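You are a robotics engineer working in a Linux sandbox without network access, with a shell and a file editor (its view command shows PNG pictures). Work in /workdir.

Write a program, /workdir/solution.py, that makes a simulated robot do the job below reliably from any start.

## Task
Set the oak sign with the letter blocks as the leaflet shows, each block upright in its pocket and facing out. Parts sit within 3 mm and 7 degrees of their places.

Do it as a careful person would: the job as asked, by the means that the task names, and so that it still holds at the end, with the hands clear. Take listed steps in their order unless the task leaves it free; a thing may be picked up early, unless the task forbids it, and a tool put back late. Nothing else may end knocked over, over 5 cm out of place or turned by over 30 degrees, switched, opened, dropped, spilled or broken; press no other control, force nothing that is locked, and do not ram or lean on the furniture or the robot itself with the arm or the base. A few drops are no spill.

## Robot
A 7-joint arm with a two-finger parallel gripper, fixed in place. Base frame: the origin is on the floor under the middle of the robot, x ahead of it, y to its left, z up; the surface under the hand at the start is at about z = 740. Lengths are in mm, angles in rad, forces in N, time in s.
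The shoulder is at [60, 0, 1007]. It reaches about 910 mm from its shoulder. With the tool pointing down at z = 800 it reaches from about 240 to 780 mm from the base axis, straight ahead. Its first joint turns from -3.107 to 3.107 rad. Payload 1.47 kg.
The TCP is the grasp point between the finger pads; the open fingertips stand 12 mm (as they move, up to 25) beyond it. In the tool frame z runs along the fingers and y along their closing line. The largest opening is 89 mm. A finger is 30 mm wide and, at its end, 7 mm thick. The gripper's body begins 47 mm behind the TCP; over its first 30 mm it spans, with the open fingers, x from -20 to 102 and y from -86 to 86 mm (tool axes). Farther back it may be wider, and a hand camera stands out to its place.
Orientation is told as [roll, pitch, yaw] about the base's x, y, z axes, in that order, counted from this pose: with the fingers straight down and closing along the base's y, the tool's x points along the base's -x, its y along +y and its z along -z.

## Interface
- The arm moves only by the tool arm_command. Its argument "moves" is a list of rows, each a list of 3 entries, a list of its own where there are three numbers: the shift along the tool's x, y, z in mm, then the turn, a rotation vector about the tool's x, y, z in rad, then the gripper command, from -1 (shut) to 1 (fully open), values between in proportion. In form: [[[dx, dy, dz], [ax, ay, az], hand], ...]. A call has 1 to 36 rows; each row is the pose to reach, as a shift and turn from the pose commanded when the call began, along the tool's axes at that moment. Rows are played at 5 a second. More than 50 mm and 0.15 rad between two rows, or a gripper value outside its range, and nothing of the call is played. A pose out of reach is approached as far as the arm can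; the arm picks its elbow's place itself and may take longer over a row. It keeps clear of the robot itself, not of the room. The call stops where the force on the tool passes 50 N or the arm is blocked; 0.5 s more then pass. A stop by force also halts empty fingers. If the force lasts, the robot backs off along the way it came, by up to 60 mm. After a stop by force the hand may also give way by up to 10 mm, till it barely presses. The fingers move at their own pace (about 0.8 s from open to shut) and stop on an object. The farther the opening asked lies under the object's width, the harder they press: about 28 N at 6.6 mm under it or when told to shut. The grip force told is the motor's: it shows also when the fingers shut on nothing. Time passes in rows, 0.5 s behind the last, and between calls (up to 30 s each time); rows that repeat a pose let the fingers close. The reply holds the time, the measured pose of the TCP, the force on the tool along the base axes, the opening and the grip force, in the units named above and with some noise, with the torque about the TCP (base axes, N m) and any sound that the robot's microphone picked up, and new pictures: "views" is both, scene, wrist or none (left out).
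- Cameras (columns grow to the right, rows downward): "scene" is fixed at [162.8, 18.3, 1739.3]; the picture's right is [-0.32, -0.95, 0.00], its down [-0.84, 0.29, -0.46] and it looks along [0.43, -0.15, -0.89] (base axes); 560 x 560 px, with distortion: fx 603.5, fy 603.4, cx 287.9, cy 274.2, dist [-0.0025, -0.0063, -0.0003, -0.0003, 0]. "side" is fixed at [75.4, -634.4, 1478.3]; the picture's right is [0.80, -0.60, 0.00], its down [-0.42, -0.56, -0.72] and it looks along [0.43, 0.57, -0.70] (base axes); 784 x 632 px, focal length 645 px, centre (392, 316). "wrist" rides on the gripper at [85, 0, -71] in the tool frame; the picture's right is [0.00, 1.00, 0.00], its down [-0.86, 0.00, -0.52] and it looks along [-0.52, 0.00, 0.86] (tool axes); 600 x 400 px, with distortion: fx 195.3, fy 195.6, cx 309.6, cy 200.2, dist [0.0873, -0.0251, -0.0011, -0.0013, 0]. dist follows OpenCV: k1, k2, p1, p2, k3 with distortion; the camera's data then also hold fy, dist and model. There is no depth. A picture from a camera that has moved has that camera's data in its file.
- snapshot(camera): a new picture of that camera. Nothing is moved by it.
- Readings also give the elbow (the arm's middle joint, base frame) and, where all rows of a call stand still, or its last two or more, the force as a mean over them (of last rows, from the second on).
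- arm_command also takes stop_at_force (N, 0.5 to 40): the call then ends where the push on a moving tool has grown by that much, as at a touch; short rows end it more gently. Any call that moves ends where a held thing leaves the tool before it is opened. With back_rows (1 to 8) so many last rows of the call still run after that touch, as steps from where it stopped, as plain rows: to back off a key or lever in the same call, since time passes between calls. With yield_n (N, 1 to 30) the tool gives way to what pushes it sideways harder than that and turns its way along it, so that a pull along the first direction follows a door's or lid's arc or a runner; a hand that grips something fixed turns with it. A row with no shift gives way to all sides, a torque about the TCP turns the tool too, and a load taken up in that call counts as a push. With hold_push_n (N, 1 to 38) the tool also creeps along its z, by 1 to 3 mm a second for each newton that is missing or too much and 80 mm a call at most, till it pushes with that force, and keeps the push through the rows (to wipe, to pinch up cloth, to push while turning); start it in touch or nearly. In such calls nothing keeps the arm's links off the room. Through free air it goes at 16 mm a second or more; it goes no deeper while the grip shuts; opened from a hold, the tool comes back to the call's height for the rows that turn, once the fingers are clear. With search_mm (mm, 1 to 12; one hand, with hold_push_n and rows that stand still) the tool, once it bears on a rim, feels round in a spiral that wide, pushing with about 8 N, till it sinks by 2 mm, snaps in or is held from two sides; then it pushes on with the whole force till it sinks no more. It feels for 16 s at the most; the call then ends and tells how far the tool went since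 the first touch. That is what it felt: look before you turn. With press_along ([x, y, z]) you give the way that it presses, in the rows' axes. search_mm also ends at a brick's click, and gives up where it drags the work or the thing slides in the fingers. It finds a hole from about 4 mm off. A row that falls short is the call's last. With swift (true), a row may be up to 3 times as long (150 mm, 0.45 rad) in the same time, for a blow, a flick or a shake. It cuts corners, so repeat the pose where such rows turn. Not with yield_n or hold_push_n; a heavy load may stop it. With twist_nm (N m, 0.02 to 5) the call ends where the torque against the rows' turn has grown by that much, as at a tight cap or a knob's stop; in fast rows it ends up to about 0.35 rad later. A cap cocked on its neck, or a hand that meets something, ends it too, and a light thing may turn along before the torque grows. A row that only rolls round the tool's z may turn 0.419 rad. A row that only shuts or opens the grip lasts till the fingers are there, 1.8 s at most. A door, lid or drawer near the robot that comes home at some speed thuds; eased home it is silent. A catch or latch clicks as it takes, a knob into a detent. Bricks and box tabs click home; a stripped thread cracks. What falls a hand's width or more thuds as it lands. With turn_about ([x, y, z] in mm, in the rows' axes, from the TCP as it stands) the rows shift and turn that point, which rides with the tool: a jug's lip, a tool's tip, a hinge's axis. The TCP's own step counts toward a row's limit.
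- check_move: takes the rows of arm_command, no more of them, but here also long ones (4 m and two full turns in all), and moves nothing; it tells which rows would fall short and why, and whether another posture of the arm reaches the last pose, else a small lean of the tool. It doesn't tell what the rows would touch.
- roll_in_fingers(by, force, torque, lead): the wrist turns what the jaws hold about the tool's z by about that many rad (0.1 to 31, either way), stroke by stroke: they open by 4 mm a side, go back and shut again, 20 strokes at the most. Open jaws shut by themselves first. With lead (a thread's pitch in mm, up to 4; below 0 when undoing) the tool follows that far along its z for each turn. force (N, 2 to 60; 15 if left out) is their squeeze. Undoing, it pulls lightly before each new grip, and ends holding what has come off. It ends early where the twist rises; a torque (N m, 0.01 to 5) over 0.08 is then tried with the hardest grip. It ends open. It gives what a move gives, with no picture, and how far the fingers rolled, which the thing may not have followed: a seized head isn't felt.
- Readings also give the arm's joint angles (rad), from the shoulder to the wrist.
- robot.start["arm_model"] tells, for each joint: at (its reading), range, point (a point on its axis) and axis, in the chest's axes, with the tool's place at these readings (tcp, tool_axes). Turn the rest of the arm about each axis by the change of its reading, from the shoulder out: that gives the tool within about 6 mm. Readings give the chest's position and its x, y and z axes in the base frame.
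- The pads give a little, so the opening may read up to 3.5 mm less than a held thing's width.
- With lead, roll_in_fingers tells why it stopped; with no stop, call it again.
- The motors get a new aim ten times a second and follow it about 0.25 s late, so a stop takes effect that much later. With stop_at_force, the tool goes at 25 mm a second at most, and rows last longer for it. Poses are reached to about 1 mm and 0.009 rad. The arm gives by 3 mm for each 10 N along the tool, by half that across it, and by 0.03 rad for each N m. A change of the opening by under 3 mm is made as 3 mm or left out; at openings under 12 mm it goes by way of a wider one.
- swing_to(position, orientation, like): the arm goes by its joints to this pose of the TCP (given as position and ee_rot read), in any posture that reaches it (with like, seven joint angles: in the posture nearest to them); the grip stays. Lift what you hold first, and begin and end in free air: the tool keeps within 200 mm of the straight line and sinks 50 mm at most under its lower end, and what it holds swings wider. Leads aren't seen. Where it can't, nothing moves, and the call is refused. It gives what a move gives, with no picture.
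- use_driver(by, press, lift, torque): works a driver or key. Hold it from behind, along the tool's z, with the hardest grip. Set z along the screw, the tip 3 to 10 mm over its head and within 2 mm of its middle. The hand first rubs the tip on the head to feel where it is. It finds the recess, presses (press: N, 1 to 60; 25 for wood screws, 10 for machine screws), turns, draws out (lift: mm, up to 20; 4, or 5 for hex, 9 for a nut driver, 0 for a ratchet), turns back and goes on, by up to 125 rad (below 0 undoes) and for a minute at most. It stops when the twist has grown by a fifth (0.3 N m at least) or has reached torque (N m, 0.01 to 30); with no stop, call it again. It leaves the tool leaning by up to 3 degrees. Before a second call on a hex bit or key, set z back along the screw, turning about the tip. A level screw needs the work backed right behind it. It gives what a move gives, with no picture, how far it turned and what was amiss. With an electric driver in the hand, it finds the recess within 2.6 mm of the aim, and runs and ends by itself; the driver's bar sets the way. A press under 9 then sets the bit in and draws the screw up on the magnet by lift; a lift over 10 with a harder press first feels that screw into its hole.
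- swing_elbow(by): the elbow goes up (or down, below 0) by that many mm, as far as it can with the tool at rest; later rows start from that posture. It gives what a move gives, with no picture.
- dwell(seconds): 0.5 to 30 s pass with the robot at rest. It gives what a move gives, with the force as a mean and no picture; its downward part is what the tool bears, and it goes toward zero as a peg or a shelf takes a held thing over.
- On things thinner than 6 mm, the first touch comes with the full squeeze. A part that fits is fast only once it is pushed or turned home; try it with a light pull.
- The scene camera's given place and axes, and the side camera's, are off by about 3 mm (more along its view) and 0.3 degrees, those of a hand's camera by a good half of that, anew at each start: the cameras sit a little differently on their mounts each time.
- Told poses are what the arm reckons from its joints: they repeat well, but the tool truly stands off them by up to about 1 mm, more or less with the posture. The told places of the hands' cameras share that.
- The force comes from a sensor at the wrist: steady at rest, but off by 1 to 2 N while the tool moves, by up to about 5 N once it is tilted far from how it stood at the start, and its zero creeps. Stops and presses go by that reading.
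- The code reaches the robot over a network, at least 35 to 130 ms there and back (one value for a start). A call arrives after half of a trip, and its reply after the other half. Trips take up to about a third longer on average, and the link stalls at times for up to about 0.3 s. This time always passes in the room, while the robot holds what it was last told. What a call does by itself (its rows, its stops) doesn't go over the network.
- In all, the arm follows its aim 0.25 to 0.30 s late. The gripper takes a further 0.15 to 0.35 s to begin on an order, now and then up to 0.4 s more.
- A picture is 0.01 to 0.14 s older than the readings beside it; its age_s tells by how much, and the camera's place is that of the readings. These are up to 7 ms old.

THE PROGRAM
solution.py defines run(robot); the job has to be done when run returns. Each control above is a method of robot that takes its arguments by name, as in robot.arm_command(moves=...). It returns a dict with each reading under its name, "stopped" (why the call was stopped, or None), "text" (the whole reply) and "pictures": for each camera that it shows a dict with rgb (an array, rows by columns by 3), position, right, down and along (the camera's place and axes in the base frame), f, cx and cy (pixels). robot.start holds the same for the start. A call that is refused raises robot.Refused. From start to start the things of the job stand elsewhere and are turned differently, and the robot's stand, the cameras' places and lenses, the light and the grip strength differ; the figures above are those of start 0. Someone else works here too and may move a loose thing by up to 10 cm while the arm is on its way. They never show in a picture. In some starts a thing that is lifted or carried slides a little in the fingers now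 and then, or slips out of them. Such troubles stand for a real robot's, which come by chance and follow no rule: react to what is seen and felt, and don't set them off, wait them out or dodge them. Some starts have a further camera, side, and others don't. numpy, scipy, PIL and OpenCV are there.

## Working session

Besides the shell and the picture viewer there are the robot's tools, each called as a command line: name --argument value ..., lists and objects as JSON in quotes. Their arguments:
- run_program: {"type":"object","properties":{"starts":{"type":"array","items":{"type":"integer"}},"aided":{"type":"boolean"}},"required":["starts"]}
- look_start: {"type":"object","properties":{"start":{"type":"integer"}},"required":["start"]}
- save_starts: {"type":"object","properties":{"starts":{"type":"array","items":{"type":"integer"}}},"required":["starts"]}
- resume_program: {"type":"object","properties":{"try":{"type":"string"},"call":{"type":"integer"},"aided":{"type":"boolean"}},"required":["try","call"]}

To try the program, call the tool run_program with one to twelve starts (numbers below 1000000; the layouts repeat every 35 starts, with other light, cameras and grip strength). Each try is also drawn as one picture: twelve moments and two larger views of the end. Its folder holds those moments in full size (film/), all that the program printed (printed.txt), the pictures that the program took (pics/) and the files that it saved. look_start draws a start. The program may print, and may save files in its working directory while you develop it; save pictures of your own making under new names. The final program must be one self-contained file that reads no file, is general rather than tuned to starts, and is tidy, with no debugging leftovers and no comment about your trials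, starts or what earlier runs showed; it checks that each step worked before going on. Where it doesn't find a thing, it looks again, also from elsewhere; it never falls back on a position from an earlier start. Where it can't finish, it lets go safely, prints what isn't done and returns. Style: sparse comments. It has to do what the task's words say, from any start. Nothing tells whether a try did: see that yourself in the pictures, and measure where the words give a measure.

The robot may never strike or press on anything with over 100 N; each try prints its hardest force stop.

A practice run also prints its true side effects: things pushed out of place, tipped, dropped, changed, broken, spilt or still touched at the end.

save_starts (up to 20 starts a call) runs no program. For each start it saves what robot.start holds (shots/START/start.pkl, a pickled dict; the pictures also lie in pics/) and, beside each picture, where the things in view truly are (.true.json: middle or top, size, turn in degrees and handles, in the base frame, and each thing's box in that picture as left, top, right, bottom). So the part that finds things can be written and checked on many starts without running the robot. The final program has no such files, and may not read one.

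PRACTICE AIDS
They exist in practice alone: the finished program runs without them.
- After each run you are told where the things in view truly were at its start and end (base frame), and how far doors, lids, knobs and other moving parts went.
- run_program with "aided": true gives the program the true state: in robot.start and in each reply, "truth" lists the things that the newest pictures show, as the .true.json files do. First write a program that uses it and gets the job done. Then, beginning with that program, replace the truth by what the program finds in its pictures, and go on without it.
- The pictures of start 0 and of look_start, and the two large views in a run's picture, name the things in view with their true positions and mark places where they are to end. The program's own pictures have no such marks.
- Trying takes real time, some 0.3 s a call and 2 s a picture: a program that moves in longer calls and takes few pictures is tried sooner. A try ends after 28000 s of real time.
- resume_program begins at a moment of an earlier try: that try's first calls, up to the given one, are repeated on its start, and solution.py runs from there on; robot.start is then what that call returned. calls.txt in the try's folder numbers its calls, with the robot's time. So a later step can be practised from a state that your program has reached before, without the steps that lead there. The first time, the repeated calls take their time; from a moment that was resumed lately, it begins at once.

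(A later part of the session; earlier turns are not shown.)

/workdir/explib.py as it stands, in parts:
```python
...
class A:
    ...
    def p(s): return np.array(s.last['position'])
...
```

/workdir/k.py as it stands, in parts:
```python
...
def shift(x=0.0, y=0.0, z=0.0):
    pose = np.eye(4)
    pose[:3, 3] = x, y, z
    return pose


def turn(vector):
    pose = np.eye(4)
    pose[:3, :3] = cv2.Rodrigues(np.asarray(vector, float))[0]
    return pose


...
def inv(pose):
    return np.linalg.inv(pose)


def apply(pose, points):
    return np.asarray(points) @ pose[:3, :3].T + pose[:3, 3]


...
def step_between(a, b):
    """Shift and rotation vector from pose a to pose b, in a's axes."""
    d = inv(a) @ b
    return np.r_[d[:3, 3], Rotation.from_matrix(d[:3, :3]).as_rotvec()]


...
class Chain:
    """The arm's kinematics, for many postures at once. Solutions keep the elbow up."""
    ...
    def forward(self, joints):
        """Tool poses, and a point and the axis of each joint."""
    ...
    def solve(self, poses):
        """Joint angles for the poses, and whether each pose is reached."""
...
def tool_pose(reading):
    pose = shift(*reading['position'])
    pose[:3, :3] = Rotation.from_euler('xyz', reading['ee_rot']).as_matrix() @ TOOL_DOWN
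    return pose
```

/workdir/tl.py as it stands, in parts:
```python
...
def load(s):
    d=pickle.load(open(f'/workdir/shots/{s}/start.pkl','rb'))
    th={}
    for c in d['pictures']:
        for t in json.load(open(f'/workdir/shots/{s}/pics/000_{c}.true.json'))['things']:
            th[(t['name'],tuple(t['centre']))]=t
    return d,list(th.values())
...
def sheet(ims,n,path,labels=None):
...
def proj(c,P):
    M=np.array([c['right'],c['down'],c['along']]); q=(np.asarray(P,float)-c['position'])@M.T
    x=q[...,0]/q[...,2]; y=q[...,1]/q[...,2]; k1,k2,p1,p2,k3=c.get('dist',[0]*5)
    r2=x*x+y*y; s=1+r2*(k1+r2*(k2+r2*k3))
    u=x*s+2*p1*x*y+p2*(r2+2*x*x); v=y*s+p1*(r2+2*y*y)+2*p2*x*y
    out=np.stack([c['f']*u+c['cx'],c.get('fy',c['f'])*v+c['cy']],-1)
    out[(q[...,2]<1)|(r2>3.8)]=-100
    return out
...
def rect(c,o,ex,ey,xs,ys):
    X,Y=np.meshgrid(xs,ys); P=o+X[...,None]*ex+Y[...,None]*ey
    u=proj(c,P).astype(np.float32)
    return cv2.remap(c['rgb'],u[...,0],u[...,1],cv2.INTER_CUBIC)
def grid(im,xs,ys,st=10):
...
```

run_program --starts '[0,9,11,31]' --aided true

```text
start 0: the program ran to its end; ended at 55 s after 68 calls; force stops 0; side effects: none; picture: runs/005_start0/film.png
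truly, at the start (base frame, mm): oak sign base middle [593.0, -76.0, 777.0], turned -89.0 degrees; letter block middle [390.0, -445.0, 763.0], turned -59.0 degrees; letter block middle [578.0, 237.0, 763.0], turned 130.0 degrees; letter block middle [446.0, 20.0, 763.0], turned 116.0 degrees; letter block middle [578.0, -313.0, 763.0], turned 131.0 degrees; letter block middle [644.0, 235.0, 763.0], turned -131.0 degrees; letter block middle [691.0, -154.0, 763.0], turned 3.0 degrees; letter block middle [608.0, 108.0, 763.0], turned -16.0 degrees; letter block middle [543.0, -252.0, 763.0], turned 28.0 degrees; letter block middle [473.0, -55.0, 763.0], turned 100.0 degrees; letter block middle [492.0, -332.0, 763.0], turned 108.0 degrees; letter block middle [617.0, -259.0, 763.0], turned -48.0 degrees
truly, at the end (base frame, mm): oak sign base middle [593.0, -76.0, 777.0], turned -89.0 degrees; letter block middle [390.0, -445.0, 763.0], turned -59.0 degrees; letter block middle [578.0, 237.0, 763.0], turned 130.0 degrees; letter block middle [446.0, 20.0, 763.0], turned 116.0 degrees; letter block middle [578.0, -313.0, 763.0], turned 131.0 degrees; letter block middle [644.0, 235.0, 763.0], turned -131.0 degrees; letter block middle [691.0, -154.0, 763.0], turned 3.0 degrees; letter block middle [608.0, 108.0, 763.0], turned -16.0 degrees; letter block middle [543.0, -252.0, 763.0], turned 28.0 degrees; letter block middle [473.0, -55.0, 763.0], turned 100.0 degrees; letter block middle [492.0, -332.0, 763.0], turned 108.0 degrees; letter block middle [617.0, -259.0, 763.0], turned -48.0 degrees; leaflet middle [837.0, -119.0, 873.0], turned -86.0 degrees
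 1.012, -1.6]
[551.5, -51.5, 928.6] [-0.002, -0.004, -1.642] [-0.108, 0.12, 0.005, 2.009, -0.005, 1.012, -1.6]
[551.5, -51.5, 928.6] [-0.002, -0.004, -1.642] [-0.108, 0.12, 0.005, 2.009, -0.005, 1.012, -1.6]
[551.5, -51.5, 928.6] [-0.002, -0.004, -1.642] [-0.108, 0.12, 0.005, 2.009, -0.005, 1.012, -1.6]
[551.5, -51.5, 928.6] [-0.002, -0.004, -1.642] [-0.108, 0.12, 0.005, 2.009, -0.005, 1.012, -1.6]
[552.0, -50.4, 928.5] [-0.002, -0.004, -1.642] [-0.106, 0.122, 0.005, 2.009, -0.005, 1.012, -1.599]
[552.0, -50.6, 928.5] [-0.002, -0.004, -1.642] [-0.106, 0.122, 0.005, 2.009, -0.005, 1.012, -1.599]
[552.0, -50.5, 928.5] [-0.002, -0.004, -1.642] [-0.106, 0.122, 0.005, 2.009, -0.005, 1.012, -1.599]
[552.0, -50.5, 928.5] [-0.002, -0.004, -1.642] [-0.106, 0.122, 0.005, 2.009, -0.005, 1.012, -1.599]
[552.8, -51.0, 928.5] [-0.002, -0.004, -1.642] [-0.106, 0.126, 0.005, 2.005, -0.005, 1.014, -1.599]
[552.8, -51.0, 928.6] [-0.002, -0.004, -1.642] [-0.106, 0.124, 0.005, 2.005, -0.005, 1.014, -1.599]
[552.8, -51.0, 928.6] [-0.002, -0.004, -1.642] [-0.106, 0.124, 0.005, 2.005, -0.005, 1.014, -1.599]
[552.8, -51.0, 928.6] [-0.002, -0.004, -1.642] [-0.106, 0.124, 0.005, 2.005, -0.005, 1.014, -1.599]
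[552.8, -51.0, 928.6] [-0.002, -0.004, -1.642] [-0.106, 0.124, 0.005, 2.005, -0.005, 1.014, -1.599]
[554.0, -51.3, 928.4] [-0.002, -0.004, -1.642] [-0.106, 0.127, 0.005, 2.0, -0.005, 1.014, -1.599]
[554.0, -51.3, 928.4] [-0.002, -0.004, -1.642] [-0.106, 0.127, 0.005, 2.002, -0.005, 1.014, -1.599]
[554.0, -51.3, 928.5] [-0.002, -0.004, -1.642] [-0.106, 0.127, 0.005, 2.002, -0.005, 1.014, -1.599]
[554.0, -51.3, 928.4] [-0.002, -0.004, -1.642] [-0.106, 0.127, 0.005, 2.002, -0.005, 1.014, -1.599]
[554.1, -51.2, 927.5] [-0.002, -0.004, -1.642] [-0.106, 0.129, 0.005, 2.004, -0.005, 1.012, -1.599]
[554.1, -51.2, 927.5] [-0.002, -0.004, -1.642] [-0.106, 0.129, 0.005, 2.004, -0.005, 1.012, -1.599]
[554.1, -51.2, 927.5] [-0.002, -0.004, -1.642] [-0.106, 0.129, 0.005, 2.002, -0.005, 1.012, -1.599]
[554.1, -51.2, 927.5] [-0.002, -0.004, -1.642] [-0.106, 0.129, 0.005, 2.004, -0.005, 1.012, -1.599]
[554.1, -51.2, 927.5] [-0.002, -0.004, -1.642] [-0.106, 0.129, 0.005, 2.004, -0.005, 1.012, -1.599]
[553.8, -51.3, 926.5] [-0.002, -0.004, -1.642] [-0.106, 0.129, 0.005, 2.004, -0.005, 1.009, -1.599]
[553.8, -51.2, 926.5] [-0.002, -0.004, -1.642] [-0.106, 0.129, 0.005, 2.004, -0.005, 1.009, -1.599]
[553.8, -51.2, 926.5] [-0.002, -0.004, -1.642] [-0.106, 0.129, 0.005, 2.004, -0.005, 1.009, -1.599]

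start 9: the program ran to its end; ended at 9 s after 8 calls; force stops 0; side effects: none; picture: runs/005_start9/film.png
truly, at the start (base frame, mm): oak sign base middle [387.0, -443.0, 777.0], turned 142.0 degrees; letter block middle [279.0, -536.0, 763.0], turned 149.0 degrees; letter block middle [605.0, -447.0, 763.0], turned 176.0 degrees; letter block middle [545.0, -425.0, 763.0], turned -13.0 degrees; letter block middle [296.0, -651.0, 763.0], turned 48.0 degrees; letter block middle [680.0, -78.0, 763.0], turned 114.0 degrees; letter block middle [196.0, -638.0, 763.0], turned 56.0 degrees; letter block middle [669.0, -310.0, 763.0], turned -55.0 degrees; letter block middle [182.0, -699.0, 763.0], turned 12.0 degrees; letter block middle [651.0, -200.0, 763.0], turned 81.0 degrees; letter block middle [175.0, -522.0, 763.0], turned 172.0 degrees; letter block middle [394.0, -699.0, 763.0], turned -67.0 degrees
truly, at the end (base frame, mm): oak sign base middle [387.0, -443.0, 777.0], turned 142.0 degrees; letter block middle [279.0, -536.0, 763.0], turned 149.0 degrees; letter block middle [605.0, -447.0, 763.0], turned 176.0 degrees; letter block middle [545.0, -425.0, 763.0], turned -13.0 degrees; letter block middle [296.0, -651.0, 763.0], turned 48.0 degrees; letter block middle [680.0, -78.0, 763.0], turned 114.0 degrees; letter block middle [196.0, -638.0, 763.0], turned 56.0 degrees; letter block middle [669.0, -310.0, 763.0], turned -55.0 degrees; letter block middle [182.0, -699.0, 763.0], turned 12.0 degrees; letter block middle [651.0, -200.0, 763.0], turned 81.0 degrees; letter block middle [175.0, -522.0, 763.0], turned 172.0 degrees; letter block middle [394.0, -699.0, 763.0], turned -67.0 degrees
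[ True]
swing [  39.5 -499.6 1040. ] err [-0.4 -0.3  0.2] None [-1.628, -0.305, 0.016, 2.389, 0.014, 0.457, -0.009] [-1.611, -0.305, 0.0, 2.391, -0.001, 0.456, 0.002] 3.9
[ True]
swing [ 366.1 -395.3 1040. ] err [ 0.4  0.1 -0.1] None [-0.894, -0.305, -0.016, 2.391, -0.019, 0.457, 0.017] [-0.911, -0.305, 0.0, 2.391, -0.0, 0.456, 0.001] 5.9
[ True]
swing [ 548.8 -105.1 1040. ] err [-0.5 -0.6  0.5] None [-0.206, -0.309, -0.009, 2.393, 0.005, 0.457, -0.005] [-0.212, -0.305, 0.0, 2.391, 0.0, 0.456, 0.001] 8.4

start 11: the program ran to its end; ended at 8 s after 8 calls; force stops 0; side effects: none; picture: runs/005_start11/film.png
truly, at the start (base frame, mm): oak sign base middle [426.0, 167.0, 777.0], turned -167.0 degrees; letter block middle [603.0, -96.0, 763.0], turned -87.0 degrees; letter block middle [579.0, 363.0, 763.0], turned -47.0 degrees; letter block middle [539.0, 463.0, 763.0], turned -80.0 degrees; letter block middle [587.0, -47.0, 763.0], turned -153.0 degrees; letter block middle [523.0, 579.0, 763.0], turned 52.0 degrees; letter block middle [670.0, -155.0, 763.0], turned -127.0 degrees; letter block middle [684.0, 443.0, 763.0], turned 125.0 degrees; letter block middle [454.0, -232.0, 763.0], turned 69.0 degrees; letter block middle [532.0, -29.0, 763.0], turned -60.0 degrees; letter block middle [476.0, -106.0, 763.0], turned 155.0 degrees; letter block middle [810.0, -118.0, 763.0], turned -21.0 degrees
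truly, at the end (base frame, mm): oak sign base middle [426.0, 167.0, 777.0], turned -167.0 degrees; letter block middle [603.0, -96.0, 763.0], turned -87.0 degrees; letter block middle [579.0, 363.0, 763.0], turned -47.0 degrees; letter block middle [539.0, 463.0, 763.0], turned -80.0 degrees; letter block middle [587.0, -47.0, 763.0], turned -153.0 degrees; letter block middle [523.0, 579.0, 763.0], turned 52.0 degrees; letter block middle [670.0, -155.0, 763.0], turned -127.0 degrees; letter block middle [684.0, 443.0, 763.0], turned 125.0 degrees; letter block middle [454.0, -232.0, 763.0], turned 69.0 degrees; letter block middle [532.0, -29.0, 763.0], turned -60.0 degrees; letter block middle [476.0, -106.0, 763.0], turned 155.0 degrees; letter block middle [810.0, -118.0, 763.0], turned -21.0 degrees
[ True]
swing [ 513.8 -210.  1040. ] err [-0.5 -0.7 -0.6] None [-0.419, -0.307, -0.016, 2.395, -0.014, 0.454, 0.012] [-0.434, -0.306, 0.0, 2.391, -0.001, 0.457, 0.001] 3.1
[ True]
swing [ 542.3  131.7 1040. ] err [ 0.1 -0.9 -0.2] None [0.255, -0.309, 0.009, 2.398, 0.012, 0.447, -0.01] [0.266, -0.306, 0.0, 2.391, -0.001, 0.457, 0.001] 5.8
[ True]
swing [ 344.1  411.5 1040. ] err [0.  0.  0.3] None [0.937, -0.305, 0.028, 2.389, 0.021, 0.459, -0.019] [0.966, -0.306, 0.0, 2.391, -0.001, 0.457, 0.001] 7.7

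start 31: the program ran to its end; ended at 8 s after 8 calls; force stops 0; side effects: none; picture: runs/005_start31/film.png
truly, at the start (base frame, mm): oak sign base middle [548.0, 107.0, 777.0], turned -1.0 degrees; letter block middle [673.0, 214.0, 763.0], turned 24.0 degrees; letter block middle [773.0, 346.0, 763.0], turned 99.0 degrees; letter block middle [490.0, 231.0, 763.0], turned -43.0 degrees; letter block middle [613.0, -182.0, 763.0], turned -122.0 degrees; letter block middle [560.0, 298.0, 763.0], turned 104.0 degrees; letter block middle [666.0, -157.0, 763.0], turned 125.0 degrees; letter block middle [540.0, 410.0, 763.0], turned 177.0 degrees; letter block middle [533.0, -17.0, 763.0], turned 3.0 degrees; letter block middle [687.0, 327.0, 763.0], turned 103.0 degrees; letter block middle [748.0, 80.0, 763.0], turned -52.0 degrees; letter block middle [879.0, -166.0, 763.0], turned 165.0 degrees
truly, at the end (base frame, mm): oak sign base middle [548.0, 107.0, 777.0], turned -1.0 degrees; letter block middle [673.0, 214.0, 763.0], turned 24.0 degrees; letter block middle [773.0, 346.0, 763.0], turned 99.0 degrees; letter block middle [490.0, 231.0, 763.0], turned -43.0 degrees; letter block middle [613.0, -182.0, 763.0], turned -122.0 degrees; letter block middle [560.0, 298.0, 763.0], turned 104.0 degrees; letter block middle [666.0, -157.0, 763.0], turned 125.0 degrees; letter block middle [540.0, 410.0, 763.0], turned 177.0 degrees; letter block middle [533.0, -17.0, 763.0], turned 3.0 degrees; letter block middle [687.0, 327.0, 763.0], turned 103.0 degrees; letter block middle [748.0, 80.0, 763.0], turned -52.0 degrees; letter block middle [879.0, -166.0, 763.0], turned 165.0 degrees
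[ True]
swing [ 499.9 -237.7 1040. ] err [-0.3  0.3 -0.2] None [-0.482, -0.305, -0.012, 2.389, -0.012, 0.461, 0.012] [-0.495, -0.307, 0.0, 2.394, -0.003, 0.454, 0.003] 3.8
[ True]
swing [ 549.6  101.6 1040. ] err [-0.2  0.7 -0.4] None [0.199, -0.307, 0.007, 2.395, -0.002, 0.45, -0.002] [0.205, -0.307, 0.0, 2.393, -0.003, 0.454, 0.003] 5.8
[ True]
swing [ 369.   393.1 1040. ] err [ 0.9  0.4 -0.4] None [0.888, -0.302, 0.014, 2.389, 0.014, 0.457, -0.012] [0.905, -0.306, 0.0, 2.393, -0.003, 0.454, 0.003] 8.2
```

```bash
cd /workdir; sed -n '/repeat/,/raw/p' runs/005_start0/printed.txt | cut -c1-70; python3 -c "
from k import *
from tl import load,pickle,sheet
import time
L=pickle.load(open('runs/004_start0/log.pkl','rb'))
d,th=load(0); c=Chain(d)
for l in L[::4]:
    print(np.round(step_between(c.forward(l[3]['joint angles'])[0][0],tool_pose(l[3])),3), c.solve(tool_pose(l[3]))[1])
t=time.time(); c.solve([tool_pose(L[3][3])@shift(i,0,0) for i in range(1000)]); print(time.time()-t)
for s in range(35):
    d,th=load(s); p=d['pictures']['scene']; a=p['position']+p['along']*(740-p['position'][2])/p['along'][2]
    b=np.array([t['centre'] for t in th if t['name']=='letter block'])-[60,0,0]; az=np.arctan2(a[1],a[0]-60); bz=np.arctan2(b[:,1],b[:,0])-az
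    print(s,round(az,2),bz.min().round(2),bz.max().round(2),end=' | ')
L=pickle.load(open('runs/005_start0/log.pkl','rb'))
print([(i,l[0],l[1]) for i,l in enumerate(L)])
M=pickle.load(open('runs/005_start31/log.pkl','rb'))
sheet([M[i][2]['rgb'] for i in (3,5,6)]+[L[i][2]['rgb'][:500,100:700] for i in (8,12,14)],3,'v/a.png')
"
```

```text
repeat
go [552 -53 940] err [0.7 1.6 0.5] [0. 0. 0.] None [-0.106, 0.112, 0.0
go [552 -53 940] err [ 0.1 -0.4 -0.8] [0. 0. 0.] None [-0.11, 0.112, 0
go [552 -53 940] err [ 0.  -0.2  0.5] [0. 0. 0.] None [-0.11, 0.11, 0.
go [552 -53 940] err [-0.6  0.9 -0.5] [0. 0. 0.] None [-0.108, 0.108, 
go [552 -53 940] err [ 0.2 -0.4  0.8] [0. 0. 0.] None [-0.11, 0.11, 0.
go [552 -53 940] err [ 0.1 -0.4 -0.4] [0. 0. 0.] None [-0.11, 0.112, 0
down
go [552 -53 939] err [ 0.6  0.5 -0.6] [0. 0. 0.] None [-0.108, 0.113, 
go [552 -53 938] err [-1.1 -0.2  0.7] [0. 0. 0.] None [-0.11, 0.108, 0
go [552 -53 937] err [0.7 0.1 0.1] [ 0.    -0.     0.002] None [-0.11,
go [552 -53 936] err [-0.5 -0.3  0.1] [0. 0. 0.] None [-0.11, 0.113, 0
go [552 -53 935] err [ 0.1  0.9 -0.8] [0. 0. 0.] None [-0.108, 0.117, 
go [552 -53 934] err [ 0.9 -0.8  0.8] [0. 0. 0.] None [-0.11, 0.119, 0
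go [552 -53 933] err [-0.1 -0.3  0. ] [0. 0. 0.] None [-0.11, 0.117, 0
go [552 -53 932] err [-0.6  0.9 -0.5] [0. 0. 0.] None [-0.108, 0.115, 
go [552 -53 931] err [ 0.1 -0.6 -0.3] [0. 0. 0.] None [-0.11, 0.12, 0.
go [552 -53 930] err [0.4 0.3 0.6] [0. 0. 0.] None [-0.108, 0.12, 0.00
go [552 -53 929] err [ 0.  -0.4 -0.5] [0. 0. 0.] None [-0.11, 0.122, 0
go [552 -53 928] err [-0.3  0.7  0.5] [0. 0. 0.] None [-0.108, 0.12, 0
raw
[ 0.501 -0.04   0.128 -0.     0.     0.   ] [ True]
[ 0.501  0.447  0.206 -0.    -0.001  0.001] [ True]
[ 0.165 -0.018 -0.12   0.001 -0.002  0.001] [False]
[ 0.813  0.132 -0.33  -0.     0.     0.002] [ True]
[-0.208  0.954 -0.484 -0.002  0.001  0.002] [ True]
[-0.057 -0.415  0.062 -0.    -0.     0.001] [ True]
[ 0.641  0.121 -0.595 -0.     0.     0.001] [ True]
0.16121602058410645
0 -0.25 -0.69 0.68 | 1 0.06 -0.7 0.65 | 2 0.26 -0.87 0.48 | 3 0.07 -0.67 0.48 | 4 0.05 -0.64 0.72 | 5 0.07 -0.72 0.77 | 6 -0.05 -0.52 0.37 | 7 -0.09 -0.56 0.56 | 8 -0.06 -0.73 0.69 | 9 -0.91 -0.49 0.79 | 10 0.44 -0.97 0.38 | 11 0.27 -0.8 0.63 | 12 0.45 -0.85 0.35 | 13 -0.19 -0.51 0.56 | 14 -0.14 -0.51 0.95 | 15 -0.0 -0.77 0.66 | 16 0.07 -0.97 0.64 | 17 0.24 -0.74 0.61 | 18 -0.02 -0.59 0.7 | 19 0.38 -0.8 0.56 | 20 0.07 -0.69 0.64 | 21 0.2 -0.97 0.68 | 22 -0.01 -0.73 0.55 | 23 0.07 -0.77 0.56 | 24 0.47 -0.98 0.43 | 25 -0.1 -0.61 0.6 | 26 -0.23 -0.49 0.87 | 27 -0.23 -0.52 0.56 | 28 -0.13 -0.35 0.7 | 29 -0.02 -0.66 0.59 | 30 0.05 -0.62 0.58 | 31 0.2 -0.52 0.5 | 32 0.38 -0.83 0.57 | 33 -0.02 -0.69 0.58 | 34 0.08 -0.69 0.4 | [(0, 'start', 'scene'), (1, 'start', 'wrist'), (2, 'start', 'side'), (3, 'survey', 'wrist'), (4, 'survey', 'scene'), (5, 'survey', 'wrist'), (6, 'survey', 'wrist'), (7, 'survey', 'scene'), (8, 'grip', 'side'), (9, 'grip', 'wrist'), (10, 'grip', 'side'), (11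, 'grip', 'wrist'), (12, 'grip', 'side'), (13, 'grip', 'wrist'), (14, 'arm', 'side')]
```

View /workdir/v/a.png

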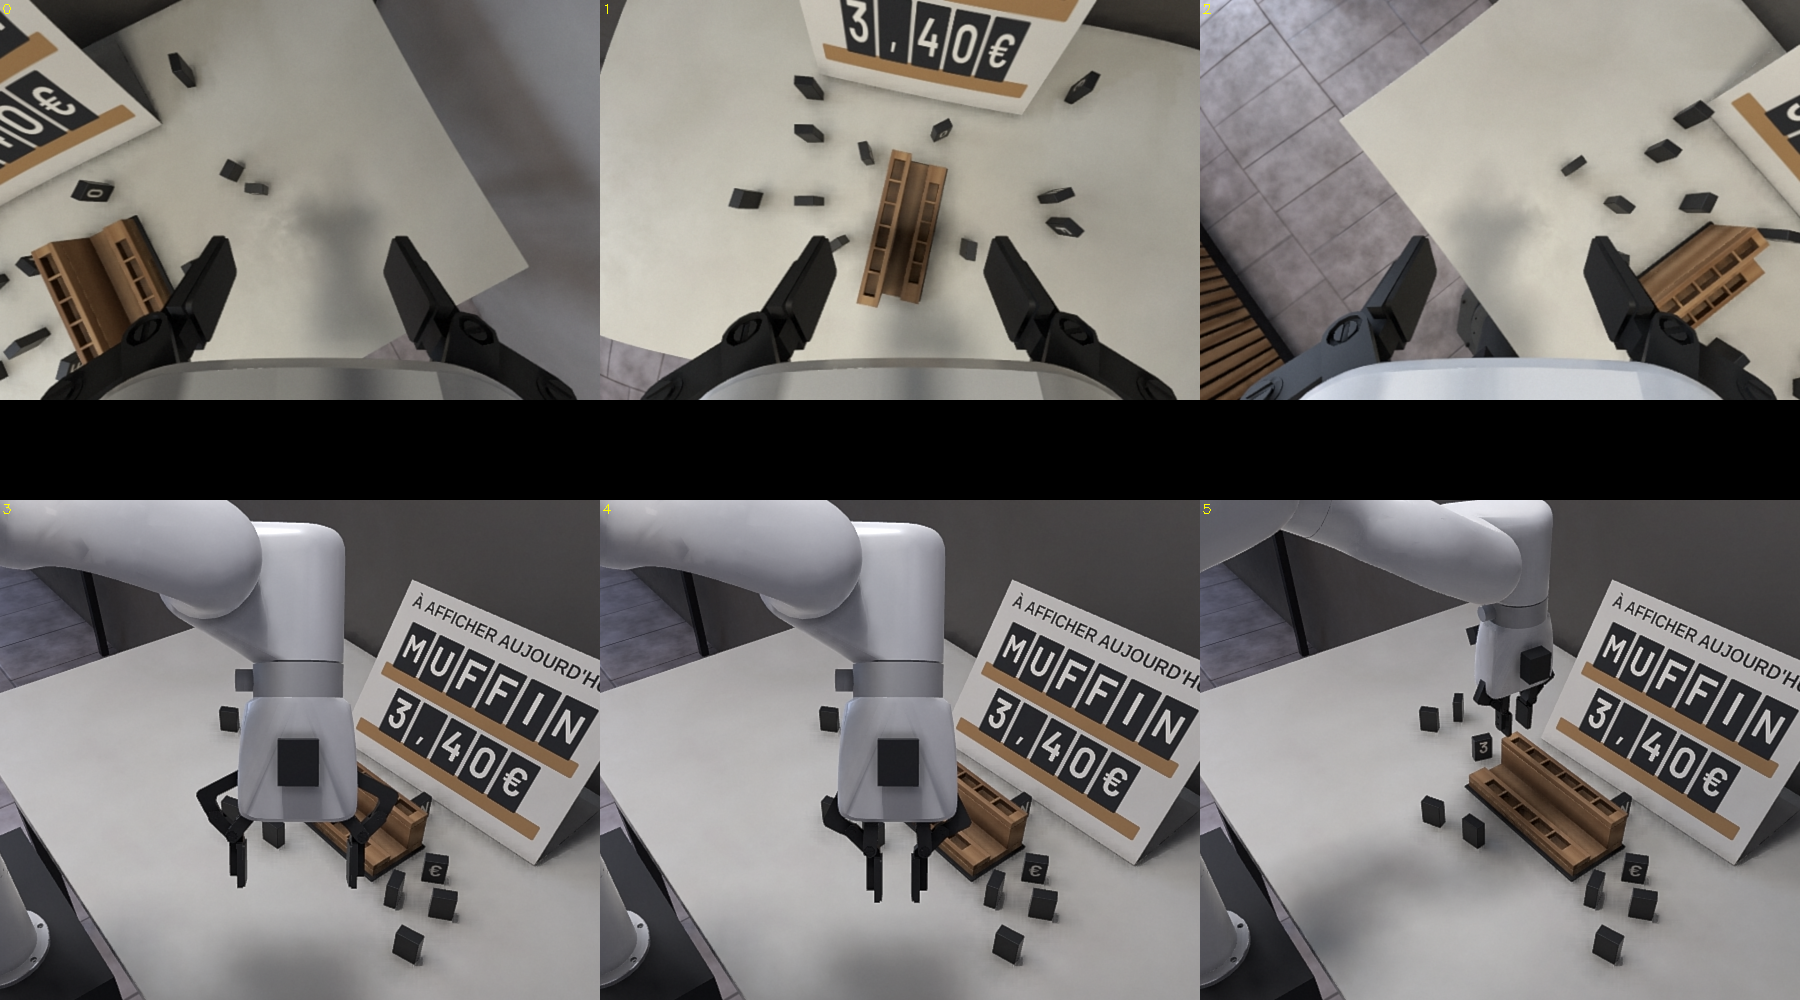

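```bash
cd /workdir; python3 -c "
from k import *
from tl import *
L=pickle.load(open('runs/005_start0/log.pkl','rb'))
K=pickle.load(open('runs/004_start0/log.pkl','rb'))
ims=[]
xs=np.arange(-100,130,.4); ys=np.arange(-200,35,.4)
g=lambda i:(255*(i/255.)**.6).astype(np.uint8)
for l,ax in ((L[8],1),(L[12],1),(K[22],0)):
    T=tool_pose(l[3]); ims.append(grid(g(rect(l[2],T[:3,3],T[:3,ax],T[:3,2],xs,ys)),xs,ys,20))
sheet(ims,3,'v/a.png')
# triangulate leaflet corners
from scipy.optimize import least_squares
def tri(obs):
    r=least_squares(lambda P:np.concatenate([proj(c,P[None])[0]-u for c,u in obs]),[850,-100,850.]); return r.x,np.abs(r.fun).max()
sc,sd=L[0][2],L[2][2]; w=K[10][2]
T=shift(837,-119,740)@turn(Z*np.radians(-86))
for n,o in dict(tl=[(sc,(98,115)),(sd,(512,80)),(w,(163,36))],tr=[(sc,(339,41)),(sd,(748,182)),(w,(539,35))],br=[(sc,(361,197)),(sd,(636,364)),(w,(522,283))],bl=[(sc,(159,269)),(K[9][2],(222,216))]).items():
    P,e=tri(o); print(n,apply(inv(T),P).round(1),e)
"
```

```text
tl [-208.6   51.7  267.3] 3.5796658810281485
tr [211.1  52.8 266.8] 2.7616758946156494
br [212.3 -95.6   7.3] 1.5665769313847022
bl [-202.7 -106.7   25.7] 1.6260485467718127
```

View /workdir/v/a.png

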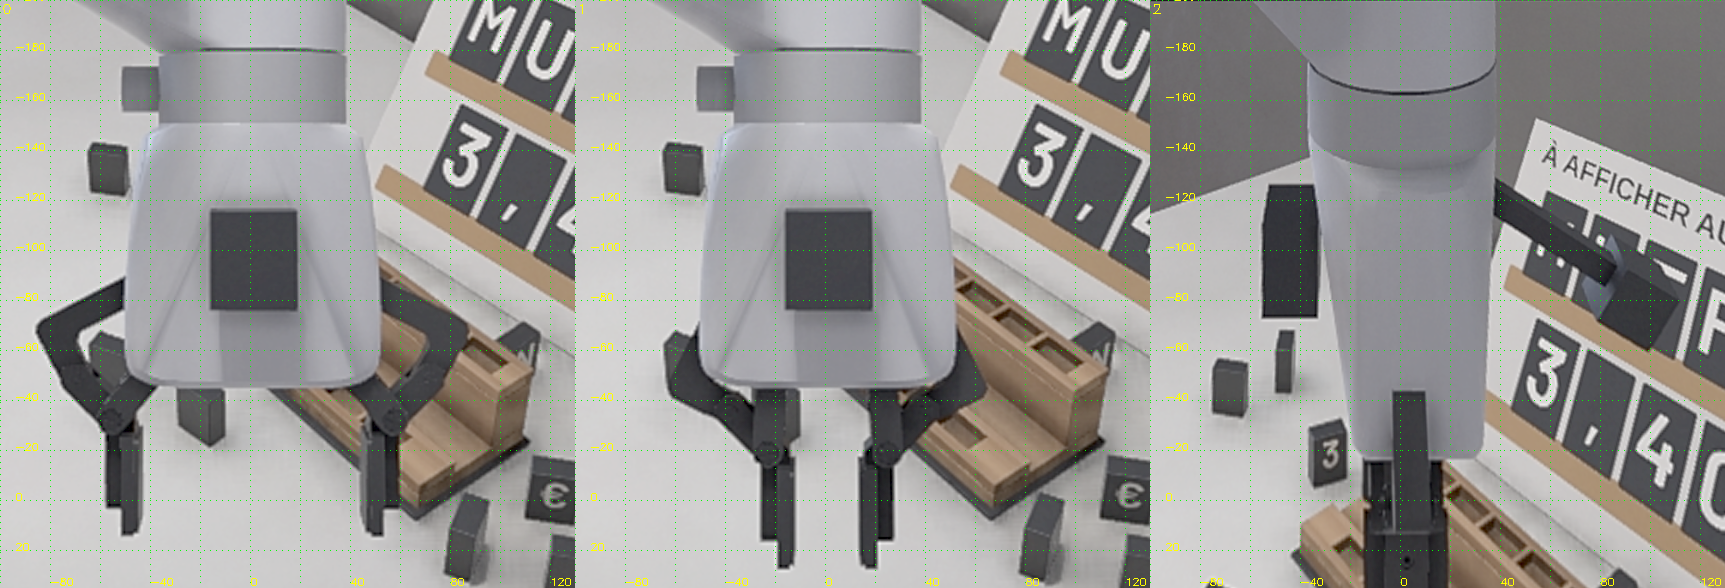

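```bash
cd /workdir; python3 -c "
from k import *
from tl import *
L=pickle.load(open('runs/005_start0/log.pkl','rb'))
K=pickle.load(open('runs/004_start0/log.pkl','rb'))
T=shift(837,-119,740)@turn(Z*np.radians(-86))@shift(0,-96,6)@turn(-X*np.radians(30))
xs=np.arange(-230,230,.6); ys=np.arange(320,-20,-.6)
ims=[grid(rect(l[2],T[:3,3],T[:3,0],T[:3,2],xs,ys),xs,ys,20) for l in (L[2],K[10])]
sheet(ims,2,'v/a.png')
d,th=load(0); ims=[]
xs=np.arange(-22,22,.2); ys=np.arange(28,-28,-.2)
for t in th[1:]:
    B=shift(*t['centre'])@turn(Z*np.radians(t['yaw']))@shift(0,-9,0)
    def res(l):
        c=l[2]
        if (c['position']-B[:3,3])@B[:3,1]>0: return 0
        u=proj(c,apply(B,[[0,0,0],X,Z]))
        if not(30<u[0,0]<570 and 30<u[0,1]<235): return 0
        return np.linalg.svd(u[1:]-u[0])[1][1]
    l=max(K,key=res); print(res(l))
    if res(l)>.4: ims.append(grid(rect(l[2],B[:3,3],B[:3,0],B[:3,2],xs,ys),xs,ys))
sheet(ims,8,'v/b.png')
"
```

```text
0.6635689566540175
0
0.8264549218322694
0.7305520458060424
0
0.48851993418777295
1.3950710770199404
0.32159820535089484
0.5382102643439848
0.5778672264303953
0.22718794004501214
```

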